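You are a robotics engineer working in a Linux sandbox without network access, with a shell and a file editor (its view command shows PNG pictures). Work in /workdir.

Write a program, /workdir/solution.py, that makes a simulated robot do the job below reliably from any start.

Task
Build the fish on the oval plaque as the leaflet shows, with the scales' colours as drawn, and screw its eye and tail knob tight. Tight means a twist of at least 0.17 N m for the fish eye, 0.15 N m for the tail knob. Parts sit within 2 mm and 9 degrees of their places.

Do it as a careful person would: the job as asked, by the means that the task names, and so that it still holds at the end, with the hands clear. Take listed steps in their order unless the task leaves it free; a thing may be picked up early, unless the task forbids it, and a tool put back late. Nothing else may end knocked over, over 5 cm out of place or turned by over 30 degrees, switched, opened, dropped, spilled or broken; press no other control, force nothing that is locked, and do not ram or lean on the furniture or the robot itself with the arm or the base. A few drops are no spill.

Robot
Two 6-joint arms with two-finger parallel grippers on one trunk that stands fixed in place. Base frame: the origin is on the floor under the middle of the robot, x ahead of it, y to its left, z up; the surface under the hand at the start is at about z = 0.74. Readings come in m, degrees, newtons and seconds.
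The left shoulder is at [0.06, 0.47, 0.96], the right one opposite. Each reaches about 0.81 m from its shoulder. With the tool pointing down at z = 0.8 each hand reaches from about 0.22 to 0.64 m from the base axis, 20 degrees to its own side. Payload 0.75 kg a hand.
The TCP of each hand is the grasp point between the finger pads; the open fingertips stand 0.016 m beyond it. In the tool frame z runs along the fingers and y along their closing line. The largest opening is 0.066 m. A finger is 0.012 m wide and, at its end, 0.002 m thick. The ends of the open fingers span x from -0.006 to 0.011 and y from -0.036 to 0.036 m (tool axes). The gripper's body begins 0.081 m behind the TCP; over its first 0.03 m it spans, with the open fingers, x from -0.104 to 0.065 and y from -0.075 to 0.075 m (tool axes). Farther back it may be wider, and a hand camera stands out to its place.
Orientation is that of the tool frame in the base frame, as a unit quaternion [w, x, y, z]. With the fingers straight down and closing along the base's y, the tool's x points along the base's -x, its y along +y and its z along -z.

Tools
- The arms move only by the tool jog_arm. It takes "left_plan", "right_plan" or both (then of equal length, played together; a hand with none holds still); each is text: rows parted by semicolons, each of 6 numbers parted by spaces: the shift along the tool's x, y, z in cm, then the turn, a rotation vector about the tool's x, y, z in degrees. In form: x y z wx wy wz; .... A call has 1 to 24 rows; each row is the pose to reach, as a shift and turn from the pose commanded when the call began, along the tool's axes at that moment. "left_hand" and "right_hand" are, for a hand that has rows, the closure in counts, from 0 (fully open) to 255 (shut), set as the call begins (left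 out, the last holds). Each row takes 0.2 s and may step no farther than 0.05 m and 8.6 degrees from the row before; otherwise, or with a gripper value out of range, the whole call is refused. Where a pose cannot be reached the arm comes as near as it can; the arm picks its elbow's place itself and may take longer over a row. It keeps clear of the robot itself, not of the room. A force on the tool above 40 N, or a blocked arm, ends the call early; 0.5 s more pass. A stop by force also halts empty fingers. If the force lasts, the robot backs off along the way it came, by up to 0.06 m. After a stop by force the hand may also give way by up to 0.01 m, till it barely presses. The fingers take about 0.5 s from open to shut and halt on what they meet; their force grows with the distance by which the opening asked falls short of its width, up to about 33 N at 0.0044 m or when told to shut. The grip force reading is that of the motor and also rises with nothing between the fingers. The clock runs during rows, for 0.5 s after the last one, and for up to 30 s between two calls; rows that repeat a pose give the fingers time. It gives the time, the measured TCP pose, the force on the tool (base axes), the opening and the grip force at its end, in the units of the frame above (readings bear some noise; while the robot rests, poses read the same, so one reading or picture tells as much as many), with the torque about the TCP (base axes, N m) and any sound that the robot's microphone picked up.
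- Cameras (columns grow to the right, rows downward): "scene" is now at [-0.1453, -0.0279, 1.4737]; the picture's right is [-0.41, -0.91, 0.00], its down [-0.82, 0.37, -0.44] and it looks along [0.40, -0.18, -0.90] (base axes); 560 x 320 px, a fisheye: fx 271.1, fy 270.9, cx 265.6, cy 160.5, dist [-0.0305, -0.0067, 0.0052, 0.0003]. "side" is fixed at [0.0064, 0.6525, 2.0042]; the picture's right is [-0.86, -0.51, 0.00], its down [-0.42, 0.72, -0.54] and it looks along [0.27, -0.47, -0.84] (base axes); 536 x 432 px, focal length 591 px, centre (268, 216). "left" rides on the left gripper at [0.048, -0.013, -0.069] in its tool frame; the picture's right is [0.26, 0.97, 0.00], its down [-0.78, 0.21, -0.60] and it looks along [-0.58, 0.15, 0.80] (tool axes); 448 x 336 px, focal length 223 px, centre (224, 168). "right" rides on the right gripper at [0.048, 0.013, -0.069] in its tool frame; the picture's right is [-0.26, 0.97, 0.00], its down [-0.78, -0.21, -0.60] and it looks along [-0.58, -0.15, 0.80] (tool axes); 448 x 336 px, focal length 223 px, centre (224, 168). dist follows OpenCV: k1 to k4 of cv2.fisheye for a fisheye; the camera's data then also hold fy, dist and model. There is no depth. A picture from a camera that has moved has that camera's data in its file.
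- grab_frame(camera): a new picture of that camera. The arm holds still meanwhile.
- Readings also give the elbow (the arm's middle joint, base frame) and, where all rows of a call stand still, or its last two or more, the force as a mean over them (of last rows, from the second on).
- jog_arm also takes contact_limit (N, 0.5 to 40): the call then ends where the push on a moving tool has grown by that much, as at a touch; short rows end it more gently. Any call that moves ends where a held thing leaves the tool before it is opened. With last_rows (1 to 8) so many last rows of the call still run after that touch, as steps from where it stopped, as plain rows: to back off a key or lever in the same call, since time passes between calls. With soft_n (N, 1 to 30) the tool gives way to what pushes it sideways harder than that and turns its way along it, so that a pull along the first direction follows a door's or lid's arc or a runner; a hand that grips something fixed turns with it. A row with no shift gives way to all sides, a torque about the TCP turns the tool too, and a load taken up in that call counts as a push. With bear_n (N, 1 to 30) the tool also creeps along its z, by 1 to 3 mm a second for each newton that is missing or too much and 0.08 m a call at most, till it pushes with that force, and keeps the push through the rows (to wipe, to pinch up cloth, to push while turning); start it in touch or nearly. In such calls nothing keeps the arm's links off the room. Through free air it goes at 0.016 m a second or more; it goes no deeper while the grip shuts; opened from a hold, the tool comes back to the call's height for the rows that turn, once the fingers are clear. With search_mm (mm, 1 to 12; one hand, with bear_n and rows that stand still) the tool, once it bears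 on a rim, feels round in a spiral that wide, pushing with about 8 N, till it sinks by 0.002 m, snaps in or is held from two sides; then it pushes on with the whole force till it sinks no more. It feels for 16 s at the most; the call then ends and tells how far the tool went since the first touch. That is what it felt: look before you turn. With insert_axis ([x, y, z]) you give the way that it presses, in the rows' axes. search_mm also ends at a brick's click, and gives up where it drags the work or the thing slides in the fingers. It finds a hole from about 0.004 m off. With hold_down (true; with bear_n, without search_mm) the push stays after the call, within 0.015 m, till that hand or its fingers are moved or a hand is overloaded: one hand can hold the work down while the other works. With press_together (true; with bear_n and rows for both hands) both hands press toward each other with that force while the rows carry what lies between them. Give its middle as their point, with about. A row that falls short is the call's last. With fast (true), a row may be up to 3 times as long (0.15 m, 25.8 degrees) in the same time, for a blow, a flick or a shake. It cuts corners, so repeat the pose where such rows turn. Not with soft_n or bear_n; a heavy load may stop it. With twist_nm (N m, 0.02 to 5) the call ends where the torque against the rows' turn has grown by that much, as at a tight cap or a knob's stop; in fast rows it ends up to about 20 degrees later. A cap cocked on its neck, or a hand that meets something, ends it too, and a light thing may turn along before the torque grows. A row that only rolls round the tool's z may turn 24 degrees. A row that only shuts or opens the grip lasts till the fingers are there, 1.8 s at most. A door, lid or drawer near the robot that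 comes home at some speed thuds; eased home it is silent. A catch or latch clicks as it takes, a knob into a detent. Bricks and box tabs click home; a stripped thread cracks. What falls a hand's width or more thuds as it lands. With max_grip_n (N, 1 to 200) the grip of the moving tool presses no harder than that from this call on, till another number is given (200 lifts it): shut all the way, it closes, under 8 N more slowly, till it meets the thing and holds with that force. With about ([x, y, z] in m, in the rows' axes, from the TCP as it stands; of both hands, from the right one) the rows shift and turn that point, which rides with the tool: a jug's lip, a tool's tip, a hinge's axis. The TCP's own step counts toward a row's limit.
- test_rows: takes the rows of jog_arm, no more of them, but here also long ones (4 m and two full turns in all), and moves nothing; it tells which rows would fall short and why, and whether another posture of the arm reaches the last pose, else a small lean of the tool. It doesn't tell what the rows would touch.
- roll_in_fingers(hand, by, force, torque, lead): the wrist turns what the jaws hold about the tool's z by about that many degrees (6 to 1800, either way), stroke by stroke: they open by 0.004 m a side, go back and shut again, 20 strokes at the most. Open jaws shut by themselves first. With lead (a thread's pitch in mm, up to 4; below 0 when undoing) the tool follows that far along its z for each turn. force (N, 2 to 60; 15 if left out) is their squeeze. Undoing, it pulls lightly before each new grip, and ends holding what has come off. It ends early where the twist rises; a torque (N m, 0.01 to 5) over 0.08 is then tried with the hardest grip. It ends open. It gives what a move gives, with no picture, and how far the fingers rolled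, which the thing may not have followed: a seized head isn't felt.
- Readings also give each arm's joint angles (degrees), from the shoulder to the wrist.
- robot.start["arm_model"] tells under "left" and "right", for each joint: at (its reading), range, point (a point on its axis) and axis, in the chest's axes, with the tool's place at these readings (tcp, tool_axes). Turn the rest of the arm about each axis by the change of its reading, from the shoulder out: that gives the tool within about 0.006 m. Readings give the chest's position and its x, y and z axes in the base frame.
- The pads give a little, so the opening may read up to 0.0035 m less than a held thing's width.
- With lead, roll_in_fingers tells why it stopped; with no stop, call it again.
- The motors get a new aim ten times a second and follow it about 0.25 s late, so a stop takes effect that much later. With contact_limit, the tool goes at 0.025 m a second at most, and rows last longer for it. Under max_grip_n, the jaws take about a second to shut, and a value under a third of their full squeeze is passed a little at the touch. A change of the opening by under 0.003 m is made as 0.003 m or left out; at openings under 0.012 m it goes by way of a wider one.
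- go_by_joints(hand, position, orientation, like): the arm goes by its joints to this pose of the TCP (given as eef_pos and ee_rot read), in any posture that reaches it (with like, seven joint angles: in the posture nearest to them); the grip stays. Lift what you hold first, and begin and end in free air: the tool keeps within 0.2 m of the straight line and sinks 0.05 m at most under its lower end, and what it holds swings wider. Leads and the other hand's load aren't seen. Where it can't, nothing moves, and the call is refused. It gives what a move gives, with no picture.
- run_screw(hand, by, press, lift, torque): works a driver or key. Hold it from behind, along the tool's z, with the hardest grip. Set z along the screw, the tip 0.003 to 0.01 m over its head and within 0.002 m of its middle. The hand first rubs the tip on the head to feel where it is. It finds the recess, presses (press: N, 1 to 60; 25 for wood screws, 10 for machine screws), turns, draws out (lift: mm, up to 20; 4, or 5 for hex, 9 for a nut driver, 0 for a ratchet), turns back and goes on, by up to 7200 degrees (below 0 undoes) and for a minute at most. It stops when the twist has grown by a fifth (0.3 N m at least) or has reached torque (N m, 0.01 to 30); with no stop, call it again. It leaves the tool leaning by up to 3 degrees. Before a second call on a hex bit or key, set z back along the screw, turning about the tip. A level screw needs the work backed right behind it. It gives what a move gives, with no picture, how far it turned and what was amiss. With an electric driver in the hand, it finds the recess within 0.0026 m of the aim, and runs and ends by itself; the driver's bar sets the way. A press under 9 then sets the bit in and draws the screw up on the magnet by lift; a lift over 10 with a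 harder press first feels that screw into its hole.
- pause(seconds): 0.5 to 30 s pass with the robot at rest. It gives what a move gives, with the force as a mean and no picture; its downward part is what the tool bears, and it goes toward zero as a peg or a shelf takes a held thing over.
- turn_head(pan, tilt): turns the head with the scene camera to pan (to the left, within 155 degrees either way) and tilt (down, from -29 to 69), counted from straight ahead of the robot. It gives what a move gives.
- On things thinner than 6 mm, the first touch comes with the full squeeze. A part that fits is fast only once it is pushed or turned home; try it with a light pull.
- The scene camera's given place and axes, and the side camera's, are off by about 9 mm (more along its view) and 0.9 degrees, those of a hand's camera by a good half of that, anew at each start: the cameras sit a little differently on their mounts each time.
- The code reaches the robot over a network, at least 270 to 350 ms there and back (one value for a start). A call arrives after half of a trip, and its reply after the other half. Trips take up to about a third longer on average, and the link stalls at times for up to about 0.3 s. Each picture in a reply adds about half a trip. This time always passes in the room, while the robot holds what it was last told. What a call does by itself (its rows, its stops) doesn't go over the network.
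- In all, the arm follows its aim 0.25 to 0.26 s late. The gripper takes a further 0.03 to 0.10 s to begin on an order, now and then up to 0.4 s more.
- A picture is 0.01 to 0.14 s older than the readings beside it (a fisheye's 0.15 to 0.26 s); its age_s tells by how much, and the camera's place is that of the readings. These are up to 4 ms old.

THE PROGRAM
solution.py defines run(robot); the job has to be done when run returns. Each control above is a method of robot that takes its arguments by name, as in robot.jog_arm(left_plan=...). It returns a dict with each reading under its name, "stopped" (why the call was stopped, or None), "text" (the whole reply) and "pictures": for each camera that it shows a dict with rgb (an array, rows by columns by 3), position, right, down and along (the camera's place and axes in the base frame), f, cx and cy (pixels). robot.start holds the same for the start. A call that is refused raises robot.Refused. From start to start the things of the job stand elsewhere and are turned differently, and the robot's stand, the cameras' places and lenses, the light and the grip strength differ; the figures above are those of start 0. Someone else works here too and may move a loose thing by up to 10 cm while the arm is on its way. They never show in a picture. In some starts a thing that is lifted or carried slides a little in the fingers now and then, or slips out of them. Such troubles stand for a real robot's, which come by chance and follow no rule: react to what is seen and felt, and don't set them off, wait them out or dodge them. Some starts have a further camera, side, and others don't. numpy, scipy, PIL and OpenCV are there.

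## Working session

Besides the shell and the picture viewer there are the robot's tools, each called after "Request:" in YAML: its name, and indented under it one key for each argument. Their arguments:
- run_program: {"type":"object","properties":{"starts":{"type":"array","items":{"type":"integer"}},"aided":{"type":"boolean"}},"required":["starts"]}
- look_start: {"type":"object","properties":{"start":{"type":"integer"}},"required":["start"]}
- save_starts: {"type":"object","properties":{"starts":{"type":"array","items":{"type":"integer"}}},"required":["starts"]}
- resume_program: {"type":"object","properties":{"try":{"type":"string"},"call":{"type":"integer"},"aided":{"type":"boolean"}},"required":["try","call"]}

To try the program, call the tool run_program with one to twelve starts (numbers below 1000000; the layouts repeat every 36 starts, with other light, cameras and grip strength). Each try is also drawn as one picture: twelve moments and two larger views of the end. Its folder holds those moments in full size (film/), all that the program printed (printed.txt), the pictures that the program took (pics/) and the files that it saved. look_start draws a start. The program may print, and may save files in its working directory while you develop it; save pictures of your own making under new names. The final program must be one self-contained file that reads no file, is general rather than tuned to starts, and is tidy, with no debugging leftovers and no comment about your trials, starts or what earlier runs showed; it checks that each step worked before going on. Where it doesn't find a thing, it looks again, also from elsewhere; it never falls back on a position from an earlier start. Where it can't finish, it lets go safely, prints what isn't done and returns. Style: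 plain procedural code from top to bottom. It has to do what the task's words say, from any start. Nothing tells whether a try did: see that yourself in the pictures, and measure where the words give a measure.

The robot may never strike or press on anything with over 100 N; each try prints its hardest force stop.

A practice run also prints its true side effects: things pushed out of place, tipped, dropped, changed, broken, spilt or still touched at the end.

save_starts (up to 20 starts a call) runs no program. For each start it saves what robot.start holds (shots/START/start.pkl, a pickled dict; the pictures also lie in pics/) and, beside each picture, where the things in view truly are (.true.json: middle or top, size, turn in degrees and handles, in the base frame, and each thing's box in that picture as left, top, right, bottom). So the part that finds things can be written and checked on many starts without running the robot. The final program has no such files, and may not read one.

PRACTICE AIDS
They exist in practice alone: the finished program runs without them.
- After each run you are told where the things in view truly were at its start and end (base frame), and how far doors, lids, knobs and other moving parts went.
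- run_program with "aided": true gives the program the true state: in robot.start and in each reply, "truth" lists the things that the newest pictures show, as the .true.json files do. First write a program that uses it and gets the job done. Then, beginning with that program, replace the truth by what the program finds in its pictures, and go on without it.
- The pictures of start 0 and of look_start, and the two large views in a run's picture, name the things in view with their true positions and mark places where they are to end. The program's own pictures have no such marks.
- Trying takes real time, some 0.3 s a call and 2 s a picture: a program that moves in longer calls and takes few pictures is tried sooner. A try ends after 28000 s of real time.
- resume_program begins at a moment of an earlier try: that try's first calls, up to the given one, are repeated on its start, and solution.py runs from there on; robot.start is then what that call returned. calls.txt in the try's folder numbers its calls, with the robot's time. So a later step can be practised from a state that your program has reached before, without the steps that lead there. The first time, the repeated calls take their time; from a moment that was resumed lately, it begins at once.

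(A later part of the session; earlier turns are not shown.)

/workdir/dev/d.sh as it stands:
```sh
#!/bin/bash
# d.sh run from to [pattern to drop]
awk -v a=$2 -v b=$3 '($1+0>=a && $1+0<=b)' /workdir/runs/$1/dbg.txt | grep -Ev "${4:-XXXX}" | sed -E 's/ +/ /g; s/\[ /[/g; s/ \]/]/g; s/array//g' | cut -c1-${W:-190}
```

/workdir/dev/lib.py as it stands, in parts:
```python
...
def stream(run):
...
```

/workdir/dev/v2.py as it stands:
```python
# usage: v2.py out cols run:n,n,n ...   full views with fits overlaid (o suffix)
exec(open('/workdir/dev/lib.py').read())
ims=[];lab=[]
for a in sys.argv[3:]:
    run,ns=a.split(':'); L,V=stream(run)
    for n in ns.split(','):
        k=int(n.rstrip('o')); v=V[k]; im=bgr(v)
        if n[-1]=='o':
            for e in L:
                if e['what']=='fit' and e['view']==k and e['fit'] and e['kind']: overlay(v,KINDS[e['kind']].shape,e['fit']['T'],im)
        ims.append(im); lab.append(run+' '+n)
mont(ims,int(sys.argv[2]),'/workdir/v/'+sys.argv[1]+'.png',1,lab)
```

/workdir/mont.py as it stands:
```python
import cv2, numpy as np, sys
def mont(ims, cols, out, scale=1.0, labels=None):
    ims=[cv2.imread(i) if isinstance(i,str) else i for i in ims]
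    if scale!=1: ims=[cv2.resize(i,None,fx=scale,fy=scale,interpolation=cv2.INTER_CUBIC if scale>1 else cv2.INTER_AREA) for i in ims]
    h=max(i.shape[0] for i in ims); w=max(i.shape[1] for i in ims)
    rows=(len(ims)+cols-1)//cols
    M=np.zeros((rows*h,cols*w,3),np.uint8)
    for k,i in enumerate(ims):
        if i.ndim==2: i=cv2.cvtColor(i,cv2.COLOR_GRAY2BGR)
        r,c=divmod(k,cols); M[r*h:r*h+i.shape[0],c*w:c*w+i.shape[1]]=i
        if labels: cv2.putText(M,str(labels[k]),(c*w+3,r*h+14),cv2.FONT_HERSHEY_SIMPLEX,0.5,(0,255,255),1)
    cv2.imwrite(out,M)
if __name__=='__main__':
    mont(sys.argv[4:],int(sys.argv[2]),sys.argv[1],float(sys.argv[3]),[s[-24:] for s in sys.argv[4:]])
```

```bash
cd /workdir && dev/d.sh 012_start1 87 110 ; echo; dev/d.sh 012_start1 160 170 'fit track'; echo; dev/d.sh 012_start9 44 100 'fit track_(pl|wo)'; python3 dev/v2.py a 3 012_start1:91,95,169 012_start9:50,86,90
```

```text
87 fit track_plaque 87 plaque 0.83 strain 3.1 x [0.17 2.06 0.14 0.16 0.01 -0.3]
87 fit track_work 87 fin 0.94 strain 3.2 x [0.23 0.01 -0.3 -1.46 -0.85 -0.11]
87 fit is_seated 87 fin 0.93 strain 0.3 x [0.03 -0.5 -0.52 -0.26 -1.08 0.92]
87 RESULT fin [0.03 -0.5 -0.52 -0.26 -1.08 0.92] 0.9260521170551513 (([313.65, -225.62, 756.]), 141.0, 0, [0.756, 0.774])
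87 ===== tail [0.53 -0.56] right 0.0 q [-11. 41. 87. -0. 53. 101.] False t 150.5
91 fit track_part 91 tail 0.89 strain 1.0 x [-1.6 -3.08 -2.04 0.15 0.13 -0.]
91 sighted [-1.38 -3.11 -1.53 0.12 0.1 -0.01] tool off [4.2 14.86 -43.52 -0.26 0.35 0.3]
93 fit track_part 93 tail 0.90 strain 0.6 x [-0.01 -0.09 0.86 0.49 -0.46 -0.23]
93 sighted [-1.48 -3.31 -0.84 0.57 -0.32 -0.22] tool off [4.57 18.17 -16.44 -0.65 -0.39 -0.19]
95 fit track_part 95 tail 0.90 strain 0.1 x [0.15 -0.43 0.19 -0.19 -0.22 -0.06]
95 sighted [-1.42 -3.54 -0.7 0.42 -0.52 -0.27] tool off [4.97 22.09 -8.88 -1.05 -0.31 -0.15]
96 grip 0.0
96 DROPPED
99 fit track_part 99 tail 0.89 strain 4.6 x [-0.18 0.15 1.1 -0.34 -0.91 0.07]
99 ===== tail [0.53 -0.56] right 0.0 q [-12. 41. 87. 0. 52. 101.] False t 174.3
101 fit track_part 101 tail 0.89 strain 1.5 x [2.03 -0.12 -1.94 0.58 0.66 0.29]
101 sighted [2.22 -0.56 -1.51 0.48 0.6 0.26] tool off [0.58 18.01 -42.73 -0.65 0.67 0.09]
103 fit track_part 103 tail 0.91 strain 0.4 x [0.29 -0.22 0.56 0.6 -0.18 -0.23]
103 sighted [2.42 -0.92 -1.03 1.03 0.44 0.05] tool off [3.24 18.38 -18.44 -1.07 -0.39 -0.15]
105 fit track_part 105 tail 0.89 strain 0.4 x [-0.04 -0.39 0.56 -0.29 -0.51 -0.15]
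105 sighted [2.32 -1.11 -0.59 0.79 -0.02 -0.09] tool off [4.72 21.13 -9.73 -1.03 -0.33 -0.06]
106 grip 0.0
106 DROPPED
109 fit track_part 109 tail 0.89 strain 1.3 x [-0.09 0.21 -0.03 -0.15 -0.52 0.09]
109 ===== tail [0.53 -0.56] right 0.0 q [-11. 41. 86. 0. 52. 101.] False t 189.6

161 fit measure_load 161 scale 0.96 strain 3.1 x [0.51 2.19 0.41 0.52 1.62 -1.4]
161 aim True [5.41 22.07 27.5 0.65 1.34 -1.67] held [-14.24 -0.77 25.32]
163 fit measure_load 163 scale 0.96 strain 0.7 x [-0.24 -0.4 -0.05 -2.77 1.41 0.44]
163 aim True [1.58 16.61 17.54 -2.47 1.57 0.47] held [-14.68 -0.8 25.17]
165 fit measure_load 165 scale 0.96 strain 0.8 x [-0.06 -0.38 -0.29 -2.53 1.33 0.55]
165 aim True [2.97 16.97 13.13 -2.8 1.48 0.54] held [-15.13 -0.67 25.26]
167 fit measure_load 167 scale 0.97 strain 0.6 x [-0.26 -0.06 0.83 0.96 -0.57 -0.11]
167 aim True [3.23 17.77 10.91 0.96 -0.82 -0.24] held [-14.86 -0.84 24.45]
169 fit measure_load 169 scale 0.96 strain 0.1 x [-0.19 -0.06 -0.11 -0.16 0.27 -0.09]
169 aim True [2.39 16.67 7.76 -0.09 0.36 -0.2] held [-15.04 -0.98 24.47]
170 STOPPED jog_arm stopped in row 1 (right hand): the held thing left the tool; the commanded pose is now the measured one
170 entering [3.25 17.09 7.96 -0.07 0.44 -0.38] [0.9, 1.4, 0.1]

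44 fit track_part 17 scale 0.91 strain 0.1 x [0.26 0.16 -0.16 -0.11 -0.01 -1.32]
44 fit track_part 17 scale 0.86 strain 4.1 x [0.77 0.25 -3.81 0.48 -0.18 0.1]
44 fit track_part 17 scale 0.76 strain 0.1 x [-2.73 0.49 -0.69 -0.02 0.06 -1.32]
44 fit track_part 17 head 0.64 strain 1.5 x [6.61 -2.05 3.58 -0.2 -0.25 -3.94]
44 fit track_part 19 scale 0.92 strain 0.6 x [1.39 1.29 0.91 0.04 0.12 0.56]
44 fit track_part 19 scale 0.84 strain 0.4 x [-1.68 1.6 -0.75 -0.05 -0.08 -0.9]
44 fit track_part 19 scale 0.81 strain 0.1 x [-0.11 -0.06 -0.25 0.06 -0.06 -0.24]
44 fit track_part 19 eye 0.86 strain 0.2 x [-3.07 13.14 0.47 -0.04 -0.03 0.25]
44 fit track_part 21 scale 0.92 strain 0.7 x [-0.1 0.77 1.31 -0.03 0.19 0.34]
44 fit track_part 21 scale 0.82 strain 7.5 x [-4.24 0.42 -0.79 -0.04 -0.1 0.42]
44 fit track_part 21 tail 0.82 strain 0.6 x [-0.87 0.39 -1.18 -0.24 -0.03 -0.5]
44 fit track_part 21 scale 0.76 strain 0.1 x [1.35 -0.65 0.39 0.08 0.11 0.34]
44 fit track_part 23 scale 0.91 strain 6.9 x [-7.67 5.54 0.12 0.2 0.73 0.51]
44 fit track_part 23 fin 0.86 strain 0.4 x [-1.94 -1.21 1.37 0.2 -0.1 -0.03]
44 fit track_part 23 tail 0.81 strain 9.8 x [-4.78 2.93 2.29 -0.29 0.32 0.6]
44 fit track_part 23 tail knob 0.59 strain 0.0 x [-0.82 6.29 0.03 -0.01 -0.01 0.94]
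44 fit track_part 25 head 0.89 strain 34.8 x [10.07 -2.83 -5.98 0.95 0.04 0.71]
44 fit track_part 25 fin 0.83 strain 22.6 x [4.43 -7.64 9. -0.86 -0.15 2.12]
44 fit track_part 25 tail 0.82 strain 3.8 x [0.93 -3.69 0.56 -0.38 -0.01 0.03]
44 fit track_part 25 tail knob 0.64 strain 0.1 x [-0.42 0.41 -0.09 0.02 -0.01 0.18]
44 fit track_part 27 head 0.80 strain 11.7 x [7.45 -2.38 -2.13 0.51 -0.27 0.72]
44 fit track_part 27 fin 0.86 strain 3.6 x [-1.29 -3.23 0.79 -0.12 0.13 0.23]
44 fit track_part 27 tail 0.83 strain 1.8 x [-0.4 -0.72 1.08 -0.27 0.16 -0.13]
44 fit track_part 29 eye 0.96 strain 18.1 x [2.21 -19.91 0.01 -1.07 -0.02 -4.78]
44 fit track_part 29 fin 0.77 strain 1.2 x [-1.12 0.55 0.93 0.24 0.01 1.25]
44 fit track_part 29 tail 0.83 strain 6.9 x [3.07 1.5 1.46 -0.3 0.21 0.41]
44 fit track_part 29 tail knob 0.66 strain 5.5 x [-0.12 -3.3 0.01 -0.01 -0.08 -2.33]
44 fit track_part 31 eye 0.95 strain 1.4 x [0.11 -2.41 0.12 -0.24 -0.02 1.48]
44 fit track_part 31 tail 0.89 strain 0.6 x [0.09 -0.14 0.45 0.06 0.03 0.07]
44 fit track_part 31 fin 0.78 strain 0.2 x [0.14 -0.2 -0.16 0.07 0.01 -0.13]
44 fit track_part 31 tail knob 0.63 strain 1.4 x [-0.98 0.01 0.05 0.02 -0.02 -0.25]
44 fit track_part 33 tail 0.83 strain 1.1 x [-1.62 0.94 -0.22 -0.01 0.14 -0.16]
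44 fit track_part 33 fin 0.76 strain 0.6 x [0.06 -0.8 0.32 0.09 0.02 -0.04]
44 fit track_part 33 tail knob 0.51 strain 0.2 x [-0.27 -0.1 0.19 -0.01 -0.04 1.54]
44 fit track_part 4 scale 0.97 strain 0.0 x [0.07 -0.11 0.1 0.06 0.35 0.27]
44 fit track_part 4 scale 0.93 strain 0.8 x [-0.03 4.43 -0.93 -0.25 -1.55 -1.44]
44 fit track_part 4 scale 0.91 strain 4.0 x [-12.58 -1.2 -4.53 0.31 1.26 -5.23]
44 fit track_part 4 scale 0.86 strain 1.1 x [0.03 -0.41 -1.78 -0.06 -0.5 0.63]
44 fit track_part 4 scale 0.85 strain 0.2 x [-0.17 -0.67 -0.81 -0.21 -0.11 1.75]
44 fit track_part 4 scale 0.83 strain 0.1 x [0.27 0.76 -0.51 0.05 0.11 -1.1]
44 fit track_part 4 scale 0.83 strain 11.3 x [-17.99 -2.11 -0.09 -0.15 0.61 -3.63]
44 fit track_part 4 scale 0.76 strain 0.4 x [-0.09 0.04 1.44 0.31 0.06 0.21]
44 fit track_part 6 scale 0.95 strain 1.3 x [2.1 2.24 -1.11 0.16 -0.36 -0.54]
44 fit track_part 6 scale 0.91 strain 0.8 x [-0.48 0.14 -1.32 -0.3 -0.22 0.4]
44 fit track_part 6 scale 0.90 strain 3.0 x [-0.9 -1.5 -0.27 -0.04 0.06 -0.77]
44 fit track_part 6 scale 0.84 strain 2.4 x [0.41 -1.03 -0.78 0.1 -0.06 -0.11]
44 fit track_part 6 scale 0.84 strain 0.2 x [-0.1 0.36 0.02 -0.02 -0.01 0.05]
44 fit track_part 6 scale 0.80 strain 1.2 x [0.28 0.59 0.81 0.15 0.02 0.08]
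44 fit track_part 8 scale 0.96 strain 0.8 x [1.56 -0.69 -1.43 0.15 -0.24 0.21]
44 fit track_part 8 scale 0.87 strain 2.5 x [1.39 -0.74 0.81 -0.17 -0.07 0.73]
44 fit track_part 8 scale 0.81 strain 1.4 x [-0.28 0.63 0.73 0.13 0.02 0.03]
44 fit track_part 8 scale 0.72 strain 1.5 x [0.18 -0.71 1.06 -0.1 -0.05 -0.4]
44 fit track_part 10 scale 0.94 strain 4.3 x [3.08 8.43 -3.74 0.46 -0.4 0.91]
44 fit track_part 10 scale 0.74 strain 0.1 x [-0.25 0.18 -0.36 0.06 0.1 -0.16]
44 fit track_part 12 scale 0.85 strain 0.2 x [-0.19 0.4 0.06 0.17 0.03 0.44]
44 fit track_part 12 scale 0.86 strain 2.0 x [-1.25 0.25 0.19 -0. 0.02 0.37]
44 fit track_part 14 scale 0.95 strain 1.2 x [-0.91 1.25 -0.53 0.17 -0.02 -1.39]
44 fit track_part 14 scale 0.89 strain 3.2 x [-1.42 -0.69 -0.31 -0.04 -0.02 -0.55]
44 fit track_part 14 scale 0.86 strain 2.3 x [-1.31 -0.03 -0.03 -0.15 0.03 -0.04]
44 fit track_part 14 scale 0.87 strain 1.4 x [-0.51 0.37 -0.19 -0.04 0.04 0.71]
44 [('white scale', 4), ('red scale', 2), ('teal scale', 3), ('head', 2), ('teal scale', 3), ('teal scale', 1), ('eye', 3), ('tail', 7), ('red scale', 5), ('fin', 4), ('tail knob', 5), ('fin
44 ===== fin [0.24 -0.72] right 3.4 q [-55. 19. 131. 1. 30. 114.] False t 54.5
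47 fit track_part 47 fin 0.87 strain 2.0 x [5.73 -9.6 0.27 -0.18 -0.43 0.55]
47 sighted [4.89 -9.1 0.14 -0.12 -0.29 0.52] tool off [6.31 -8.28 -40.45 0.06 0.06 0.35]
49 fit track_part 49 fin 0.85 strain 0.5 x [0.07 -0.07 -0.01 -0.71 -0.26 0.14]
49 sighted [4.82 -9.06 0.1 -0.8 -0.51 0.62] tool off [0.39 2.24 -17.04 0.28 0.72 0.09]
51 fit track_part 51 fin 0.85 strain 0.1 x [0.31 0.06 0.36 0.09 0.07 -0.09]
51 sighted [5. -9.01 0.41 -0.71 -0.43 0.54] tool off [-0. 1.78 -0.18 -0.21 0.04 0.2]
52 grip 0.0149
53 STOPPED jog_arm stopped in row 7 (right hand): the held thing left the tool; the commanded pose is now the measured one
53 DROPPED
56 ===== fin [0.59 -0.77] right 3.0 q [-26. 59. 52. -13. 58. 49.] False t 96.1
58 fit track_part 58 fin 0.79 strain 0.6 x [3.66 4.46 0.99 -0.02 -0.03 0.36]
58 sighted [3.27 4.12 0.44 -0.1 0.03 0.35] tool off [-10.06 0.03 -43.13 -0.26 -0.6 0.19]
60 fit track_part 60 fin 0.77 strain 0.9 x [0.33 0.33 -0.65 0.24 -0.9 -0.16]
60 sighted [3.34 4.29 -0.07 0.12 -0.78 0.15] tool off [-10.4 2.67 -19.88 -0.71 0.12 0.2]
62 fit track_part 62 fin 0.61 strain 1.3 x [-0.85 -0.21 1.47 0.53 0.74 0.36]
62 sighted [2.86 3.95 1.02 0.59 -0.13 0.56] tool off [-5.27 -0.39 -1.09 0.64 -0.62 0.24]
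63 grip 0.0146
66 fit measure_load 66 fin 0.76 strain 2.2 x [0.79 0.36 0.93 1.6 0.29 -0.31]
66 aim False [1.93 -2.94 27.84 0.63 0.1 0.04] held [10.22 0.02 24.69]
68 fit measure_load 68 fin 0.82 strain 0.0 x [0.15 0.08 -0.24 0.09 0.04 -0.02]
68 aim False [0.03 -5. 15.9 -0.6 -0.15 0.05] held [10.12 0.02 24.96]
70 fit measure_load 70 fin 0.82 strain 0.1 x [-0.03 0.07 -0.14 0.3 0.29 0.22]
70 aim False [-0.55 -2.49 10.55 -0.47 0.49 0.65] held [10.14 0.1 25.1]
72 fit measure_load 72 fin 0.83 strain 0.0 x [-0.04 -0.03 0.08 -0.08 -0.02 -0.04]
72 aim False [0.7 -3.02 8.97 -0.77 -0.08 0.63] held [10.16 0.09 25.01]
74 fit measure_load 74 fin 0.84 strain 0.2 x [0.25 0.05 -0.24 0.63 -0.54 -0.21]
74 aim False [1. -3.08 8.54 -0.14 -0.67 0.3] held [10. 0.02 25.31]
75 entering [2.41 -2.63 7.04 -0.39 -0.61 -0.44] [-6.9, -4.3, 18.9]
76 SEARCHED [3.4 -6.45 7.71 -1.46 -0.93 0.98] , tilt: [-8.4, 64.2]
77 home [3.96 -0.45 7.15 -1.7 -0.72 2.26] [1.1, -1.5, 13.1]
81 fit is_seated 81 fin 0.44 strain 12.2 x [2.21 -1.75 6.1 6.26 -0.54 0.84]
81 RESULT fin [2.21 -1.75 6.1 6.26 -0.54 0.84] 0.43929734286607525 (([421.51, -283.81, 753.]), 40.0, 12, [0.753, 0.784])
81 ===== tail [0.52 -0.59] right 0.0 q [-15. 41. 87. 0. 52. 38.] False t 152.2
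83 fit track_part 83 tail 0.77 strain 0.6 x [-3.29 1.15 0.64 -0.05 -0.62 -0.17]
83 sighted [-3.38 1.06 0.51 -0.05 -0.58 -0.15] tool off [0.68 15.16 -51.32 -0.12 -2.14 -2.24]
85 fit track_part 85 tail 0.77 strain 0.5 x [-0.32 0.04 -0.57 -0.28 0.62 0.08]
85 sighted [-3.4 1.2 0.02 -0.3 -0.03 -0.08] tool off [-2.74 12.64 -26.82 0.06 -0.31 -1.74]
87 fit track_part 87 tail 0.71 strain 0.1 x [0.25 -0.13 -0.02 0.26 0.26 -0.04]
87 sighted [-3.21 1.09 0.01 -0.05 0.22 -0.14] tool off [-3.8 12.11 -10.28 -0.68 -0.79 -1.31]
88 grip 0.0
88 DROPPED
91 fit track_part 91 eye 0.91 strain 2.8 x [3.04 -3.9 1.07 -0.36 -0.3 -2.18]
91 fit track_part 91 tail 0.83 strain 2.2 x [0.38 -0.24 -1.42 -0.17 -0.09 -0.14]
91 fit track_part 91 tail knob 0.53 strain 0.1 x [0.1 -0.29 -0.03 -0.02 0.01 1.24]
91 ===== tail [0.52 -0.59] right 0.0 q [-15. 41. 86. 0. 53. 39.] False t 170.7
93 fit track_part 93 tail 0.81 strain 0.2 x [-1.45 0.61 0.9 0.13 0.06 0.01]
93 sighted [-1.33 0.57 0.72 0.13 0.03 0.01] tool off [-1.57 13.29 -51.33 -0.65 -1.07 -1.44]
95 fit track_part 95 tail 0.77 strain 0.7 x [0.13 -0.04 0.57 -0.76 -0.32 0.05]
95 sighted [-1.24 0.7 1.18 -0.57 -0.27 0.1] tool off [-2.97 13.02 -25.71 0.43 -1.3 -1.34]
97 fit track_part 97 tail 0.68 strain 0.4 x [-0.25 -0. 0.09 -0.28 0.57 0.01]
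97 sighted [-1.29 0.77 1.22 -0.82 0.25 0.1] tool off [-3.9 12.83 -10.27 -0.11 -0.84 -1.84]
98 grip 0.0
98 DROPPEDTraceback (most recent call last):
  File "/workdir/dev/v2.py", line 7, in <module>
    k=int(n.rstrip('o')); v=V[k]; im=bgr(v)
                            ~^^^
KeyError: 50
```

View /workdir/v/a.png

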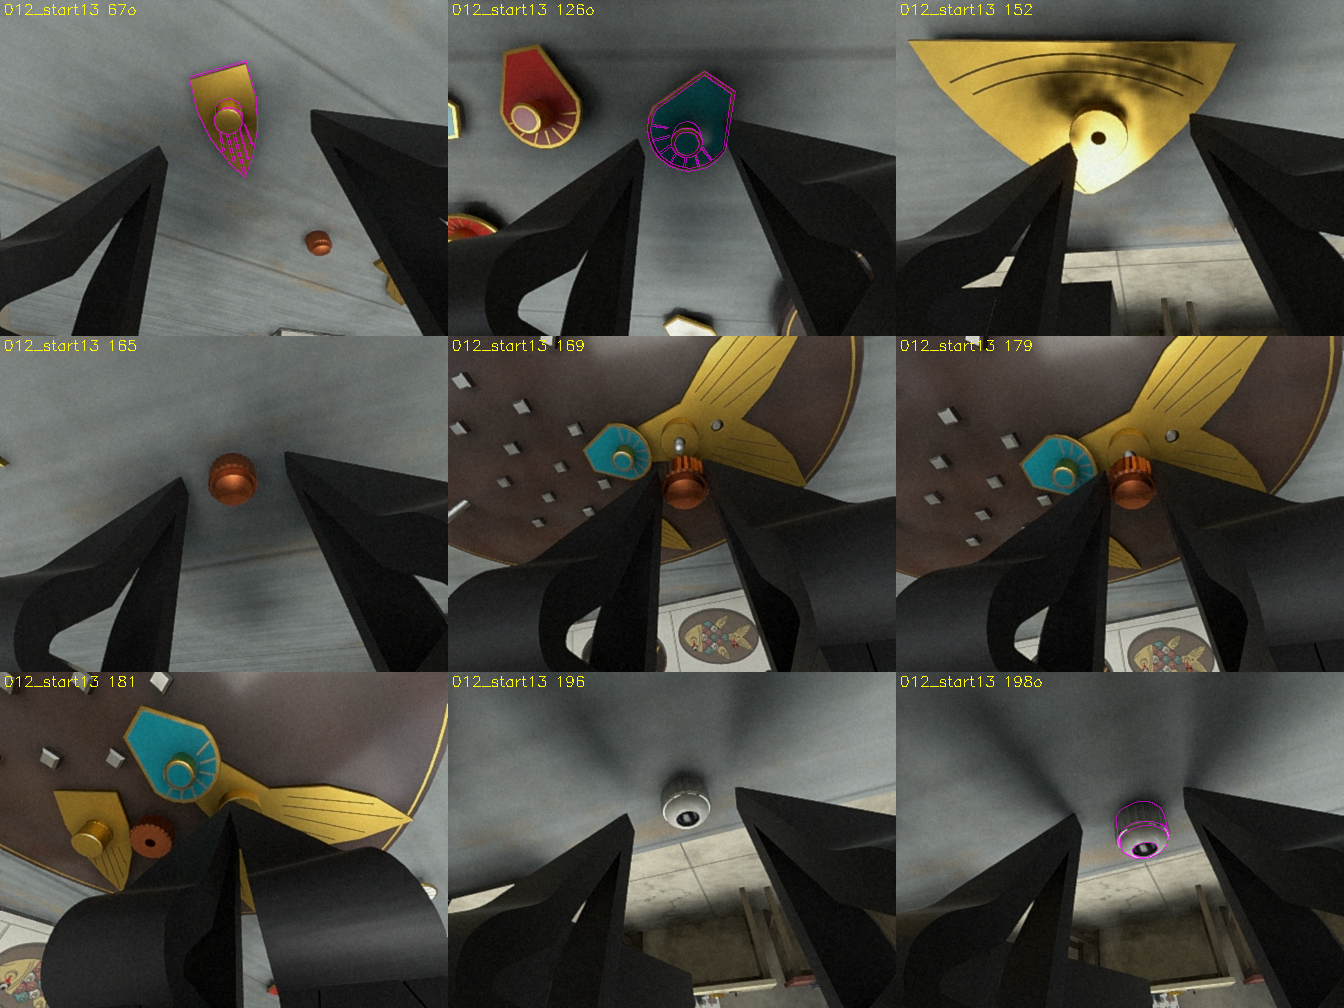

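```bash
cd /workdir && cat > dev/c1.py <<'EOF'
exec(open('/workdir/dev/lib.py').read())
for run in sys.argv[2:]:
  L,V=stream(run); last=None
  for e in L:
    if e['what']=='call' and 'time' in e['r']:
        if eval(sys.argv[1]):
            r=e['r']
            print(run[4:],e['n'],'%.1fs'%(r['time']-last['time']),'dp',(np.array(r['right_eef_pos'])-last['right_eef_pos'])*1e3,r['right_wrist_force'],[l for l in r['text'].split('\n') if not l.startswith(('left_','right_','chest','head p','time','stops so'))])
        last=e['r']
EOF
python3 dev/c1.py "'search_mm' in e['k']" 012_start1 012_start13 012_start5 012_start9; dev/d.sh 012_start9 30 43;  dev/d.sh 012_start9 66 68 'meas|aim'; python3 dev/v2.py a 3 012_start9:55,66o,81,205,221,253
```

```text
start1 82 17.0s dp [ 3.7 -2.4 -5.5] [-16.3, -6.4, 11.2] ["right joints allow a turn about the tool's z of: [270.0, -80.0]", 'the right tool went since the first touch: [0.0031, -0.0028, -0.0056]']
start1 171 18.1s dp [ 8.4 -1.  -8.3] [1.2, 5.6, 10.0] ["right joints allow a turn about the tool's z of: [240.0, -100.0]", 'the right tool went since the first touch: [0.0038, 0.0003, -0.0036]']
start13 141 17.0s dp [-1.1 -4.8 -3.9] [-0.5, 5.5, 2.5] ["right joints allow a turn about the tool's z of: [250.0, -90.0]", 'the right tool went since the first touch: [-0.001, -0.0053, -0.0042]']
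start5 93 16.3s dp [-2.4  3.1 -5.5] [-1.9, -0.9, 3.2] ["right joints allow a turn about the tool's z of: [250.0, -90.0]", 'the right tool went since the first touch: [-0.0023, 0.0029, -0.0055]', 'stopped in row 4 (right hand): it sank and bears again, or is held from two sides; the commanded pose is now the measured one']
start5 168 17.0s dp [-0.9 -0.8 -3.6] [-5.1, -12.4, 13.2] ["right joints allow a turn about the tool's z of: [210.0, -130.0]", 'the right tool went since the first touch: [-0.0008, -0.0006, -0.0036]']
start9 76 17.0s dp [ 2.6 -2.2  0.6] [1.4, -3.1, 8.0] ["right joints allow a turn about the tool's z of: [240.0, -110.0]", 'the right tool went since the first touch: [0.0026, -0.0023, 0.0003]']
start9 173 11.4s dp [-6.1  3.  -4.8] [-2.1, -1.0, 0.1] ["right joints allow a turn about the tool's z of: [240.0, -110.0]", 'the right tool went since the first touch: [-0.0062, 0.0032, -0.0051]', 'stopped in row 4 (right hand): it sank and bears again, or is held from two sides; the commanded pose is now the measured one']
start9 200 12.3s dp [ -1.6  -5.1 -19.4] [1.1, 1.5, 2.4] ["right joints allow a turn about the tool's z of: [80.0, -270.0]", 'the right tool went since the first touch: [-0.0027, -0.0045, -0.0192]', 'stopped in row 4 (right hand): it sank and bears again, or is held from two sides; the commanded pose is now the measured one']
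34 fit track_plaque 17 plaque 0.58 strain 5.4 x [0.69 0.33 -4.82 -2.45 4.29 -0.64]
36 fit track_plaque 36 plaque 0.73 strain 9.5 x [5.98 -3.35 -3.98 -1.12 -0.92 0.25]
38 fit track_plaque 38 plaque 0.65 strain 11.7 x [4.21 0.34 1.02 -0.44 0.18 0.34]
40 fit track_plaque 40 plaque 0.70 strain 5.2 x [0.58 -1.67 -1.47 -0.15 -0.63 0.53]
42 fit track_plaque 42 plaque 0.71 strain 10.1 x [-3.92 -0.24 -1.57 0.59 0.38 0.41]
66 fit track_plaque 66 plaque 0.30 strain 3.4 x [1.44 -1.7 0.63 -0.15 -0.1 0.47]
68 fit track_plaque 68 plaque 0.28 strain 6.6 x [0.7 -1.88 0.94 -0.01 0.05 0.45]Traceback (most recent call last):
  File "/workdir/dev/v2.py", line 7, in <module>
    k=int(n.rstrip('o')); v=V[k]; im=bgr(v)
                            ~^^^
KeyError: 55
```

View /workdir/v/a.png

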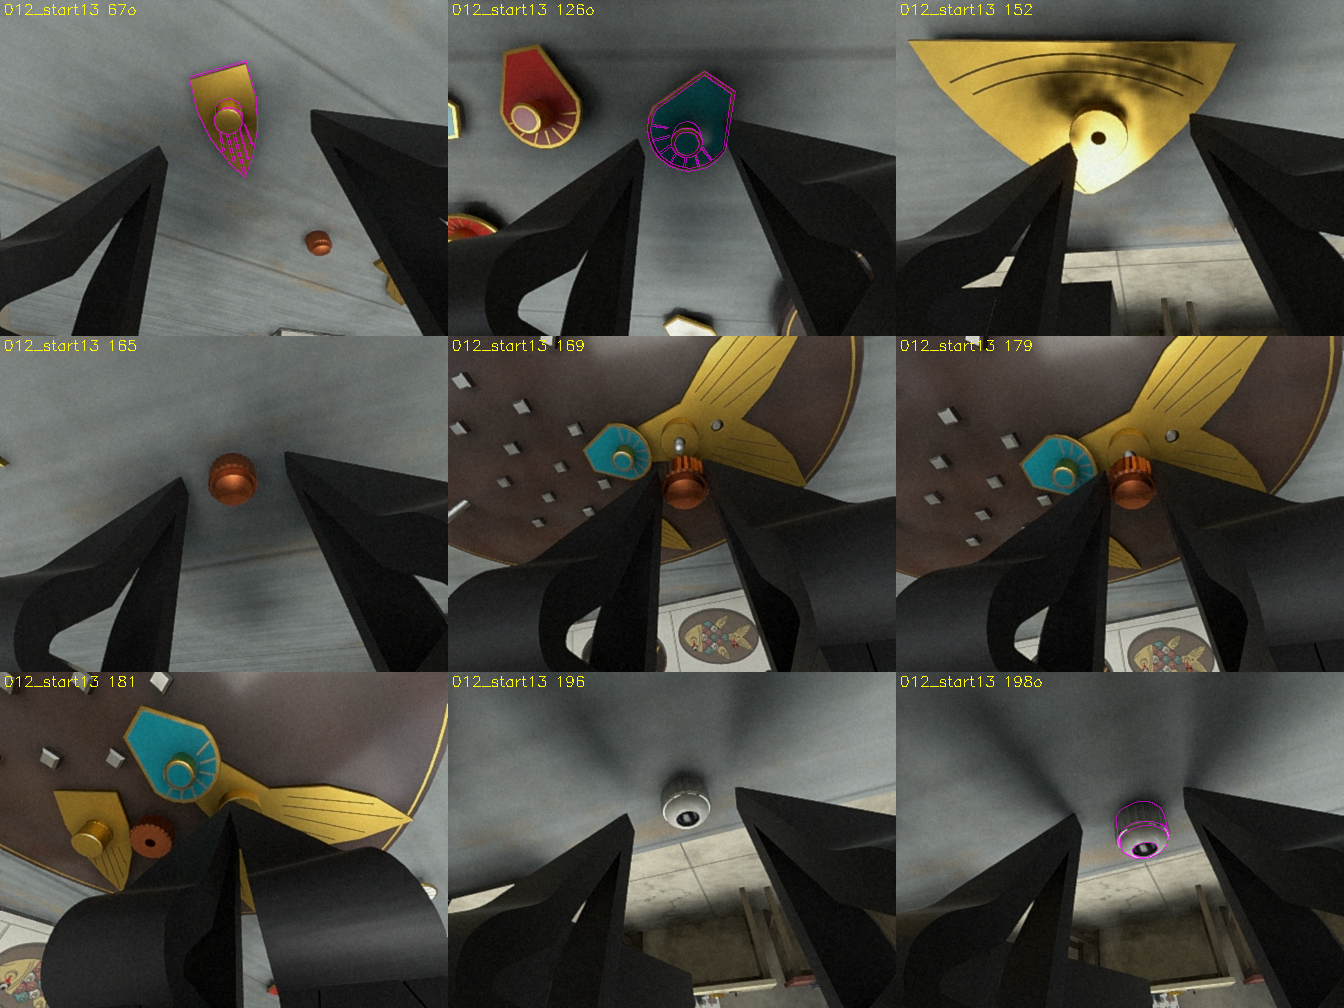

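```bash
cd /workdir && sed -i "s/k=int(n.rstrip('o')); v=V\[k\]/k=min(V,key=lambda i:abs(i-int(n.rstrip('o'))-.1)); v=V[k]/; s/lab.append(run+' '+n)/lab.append(run[4:]+' '+str(k))/" dev/v2.py && rm v/a.png; python3 dev/v2.py a 3 012_start9:56,66o,42o,205,221,253
```

```text
(no output)
```

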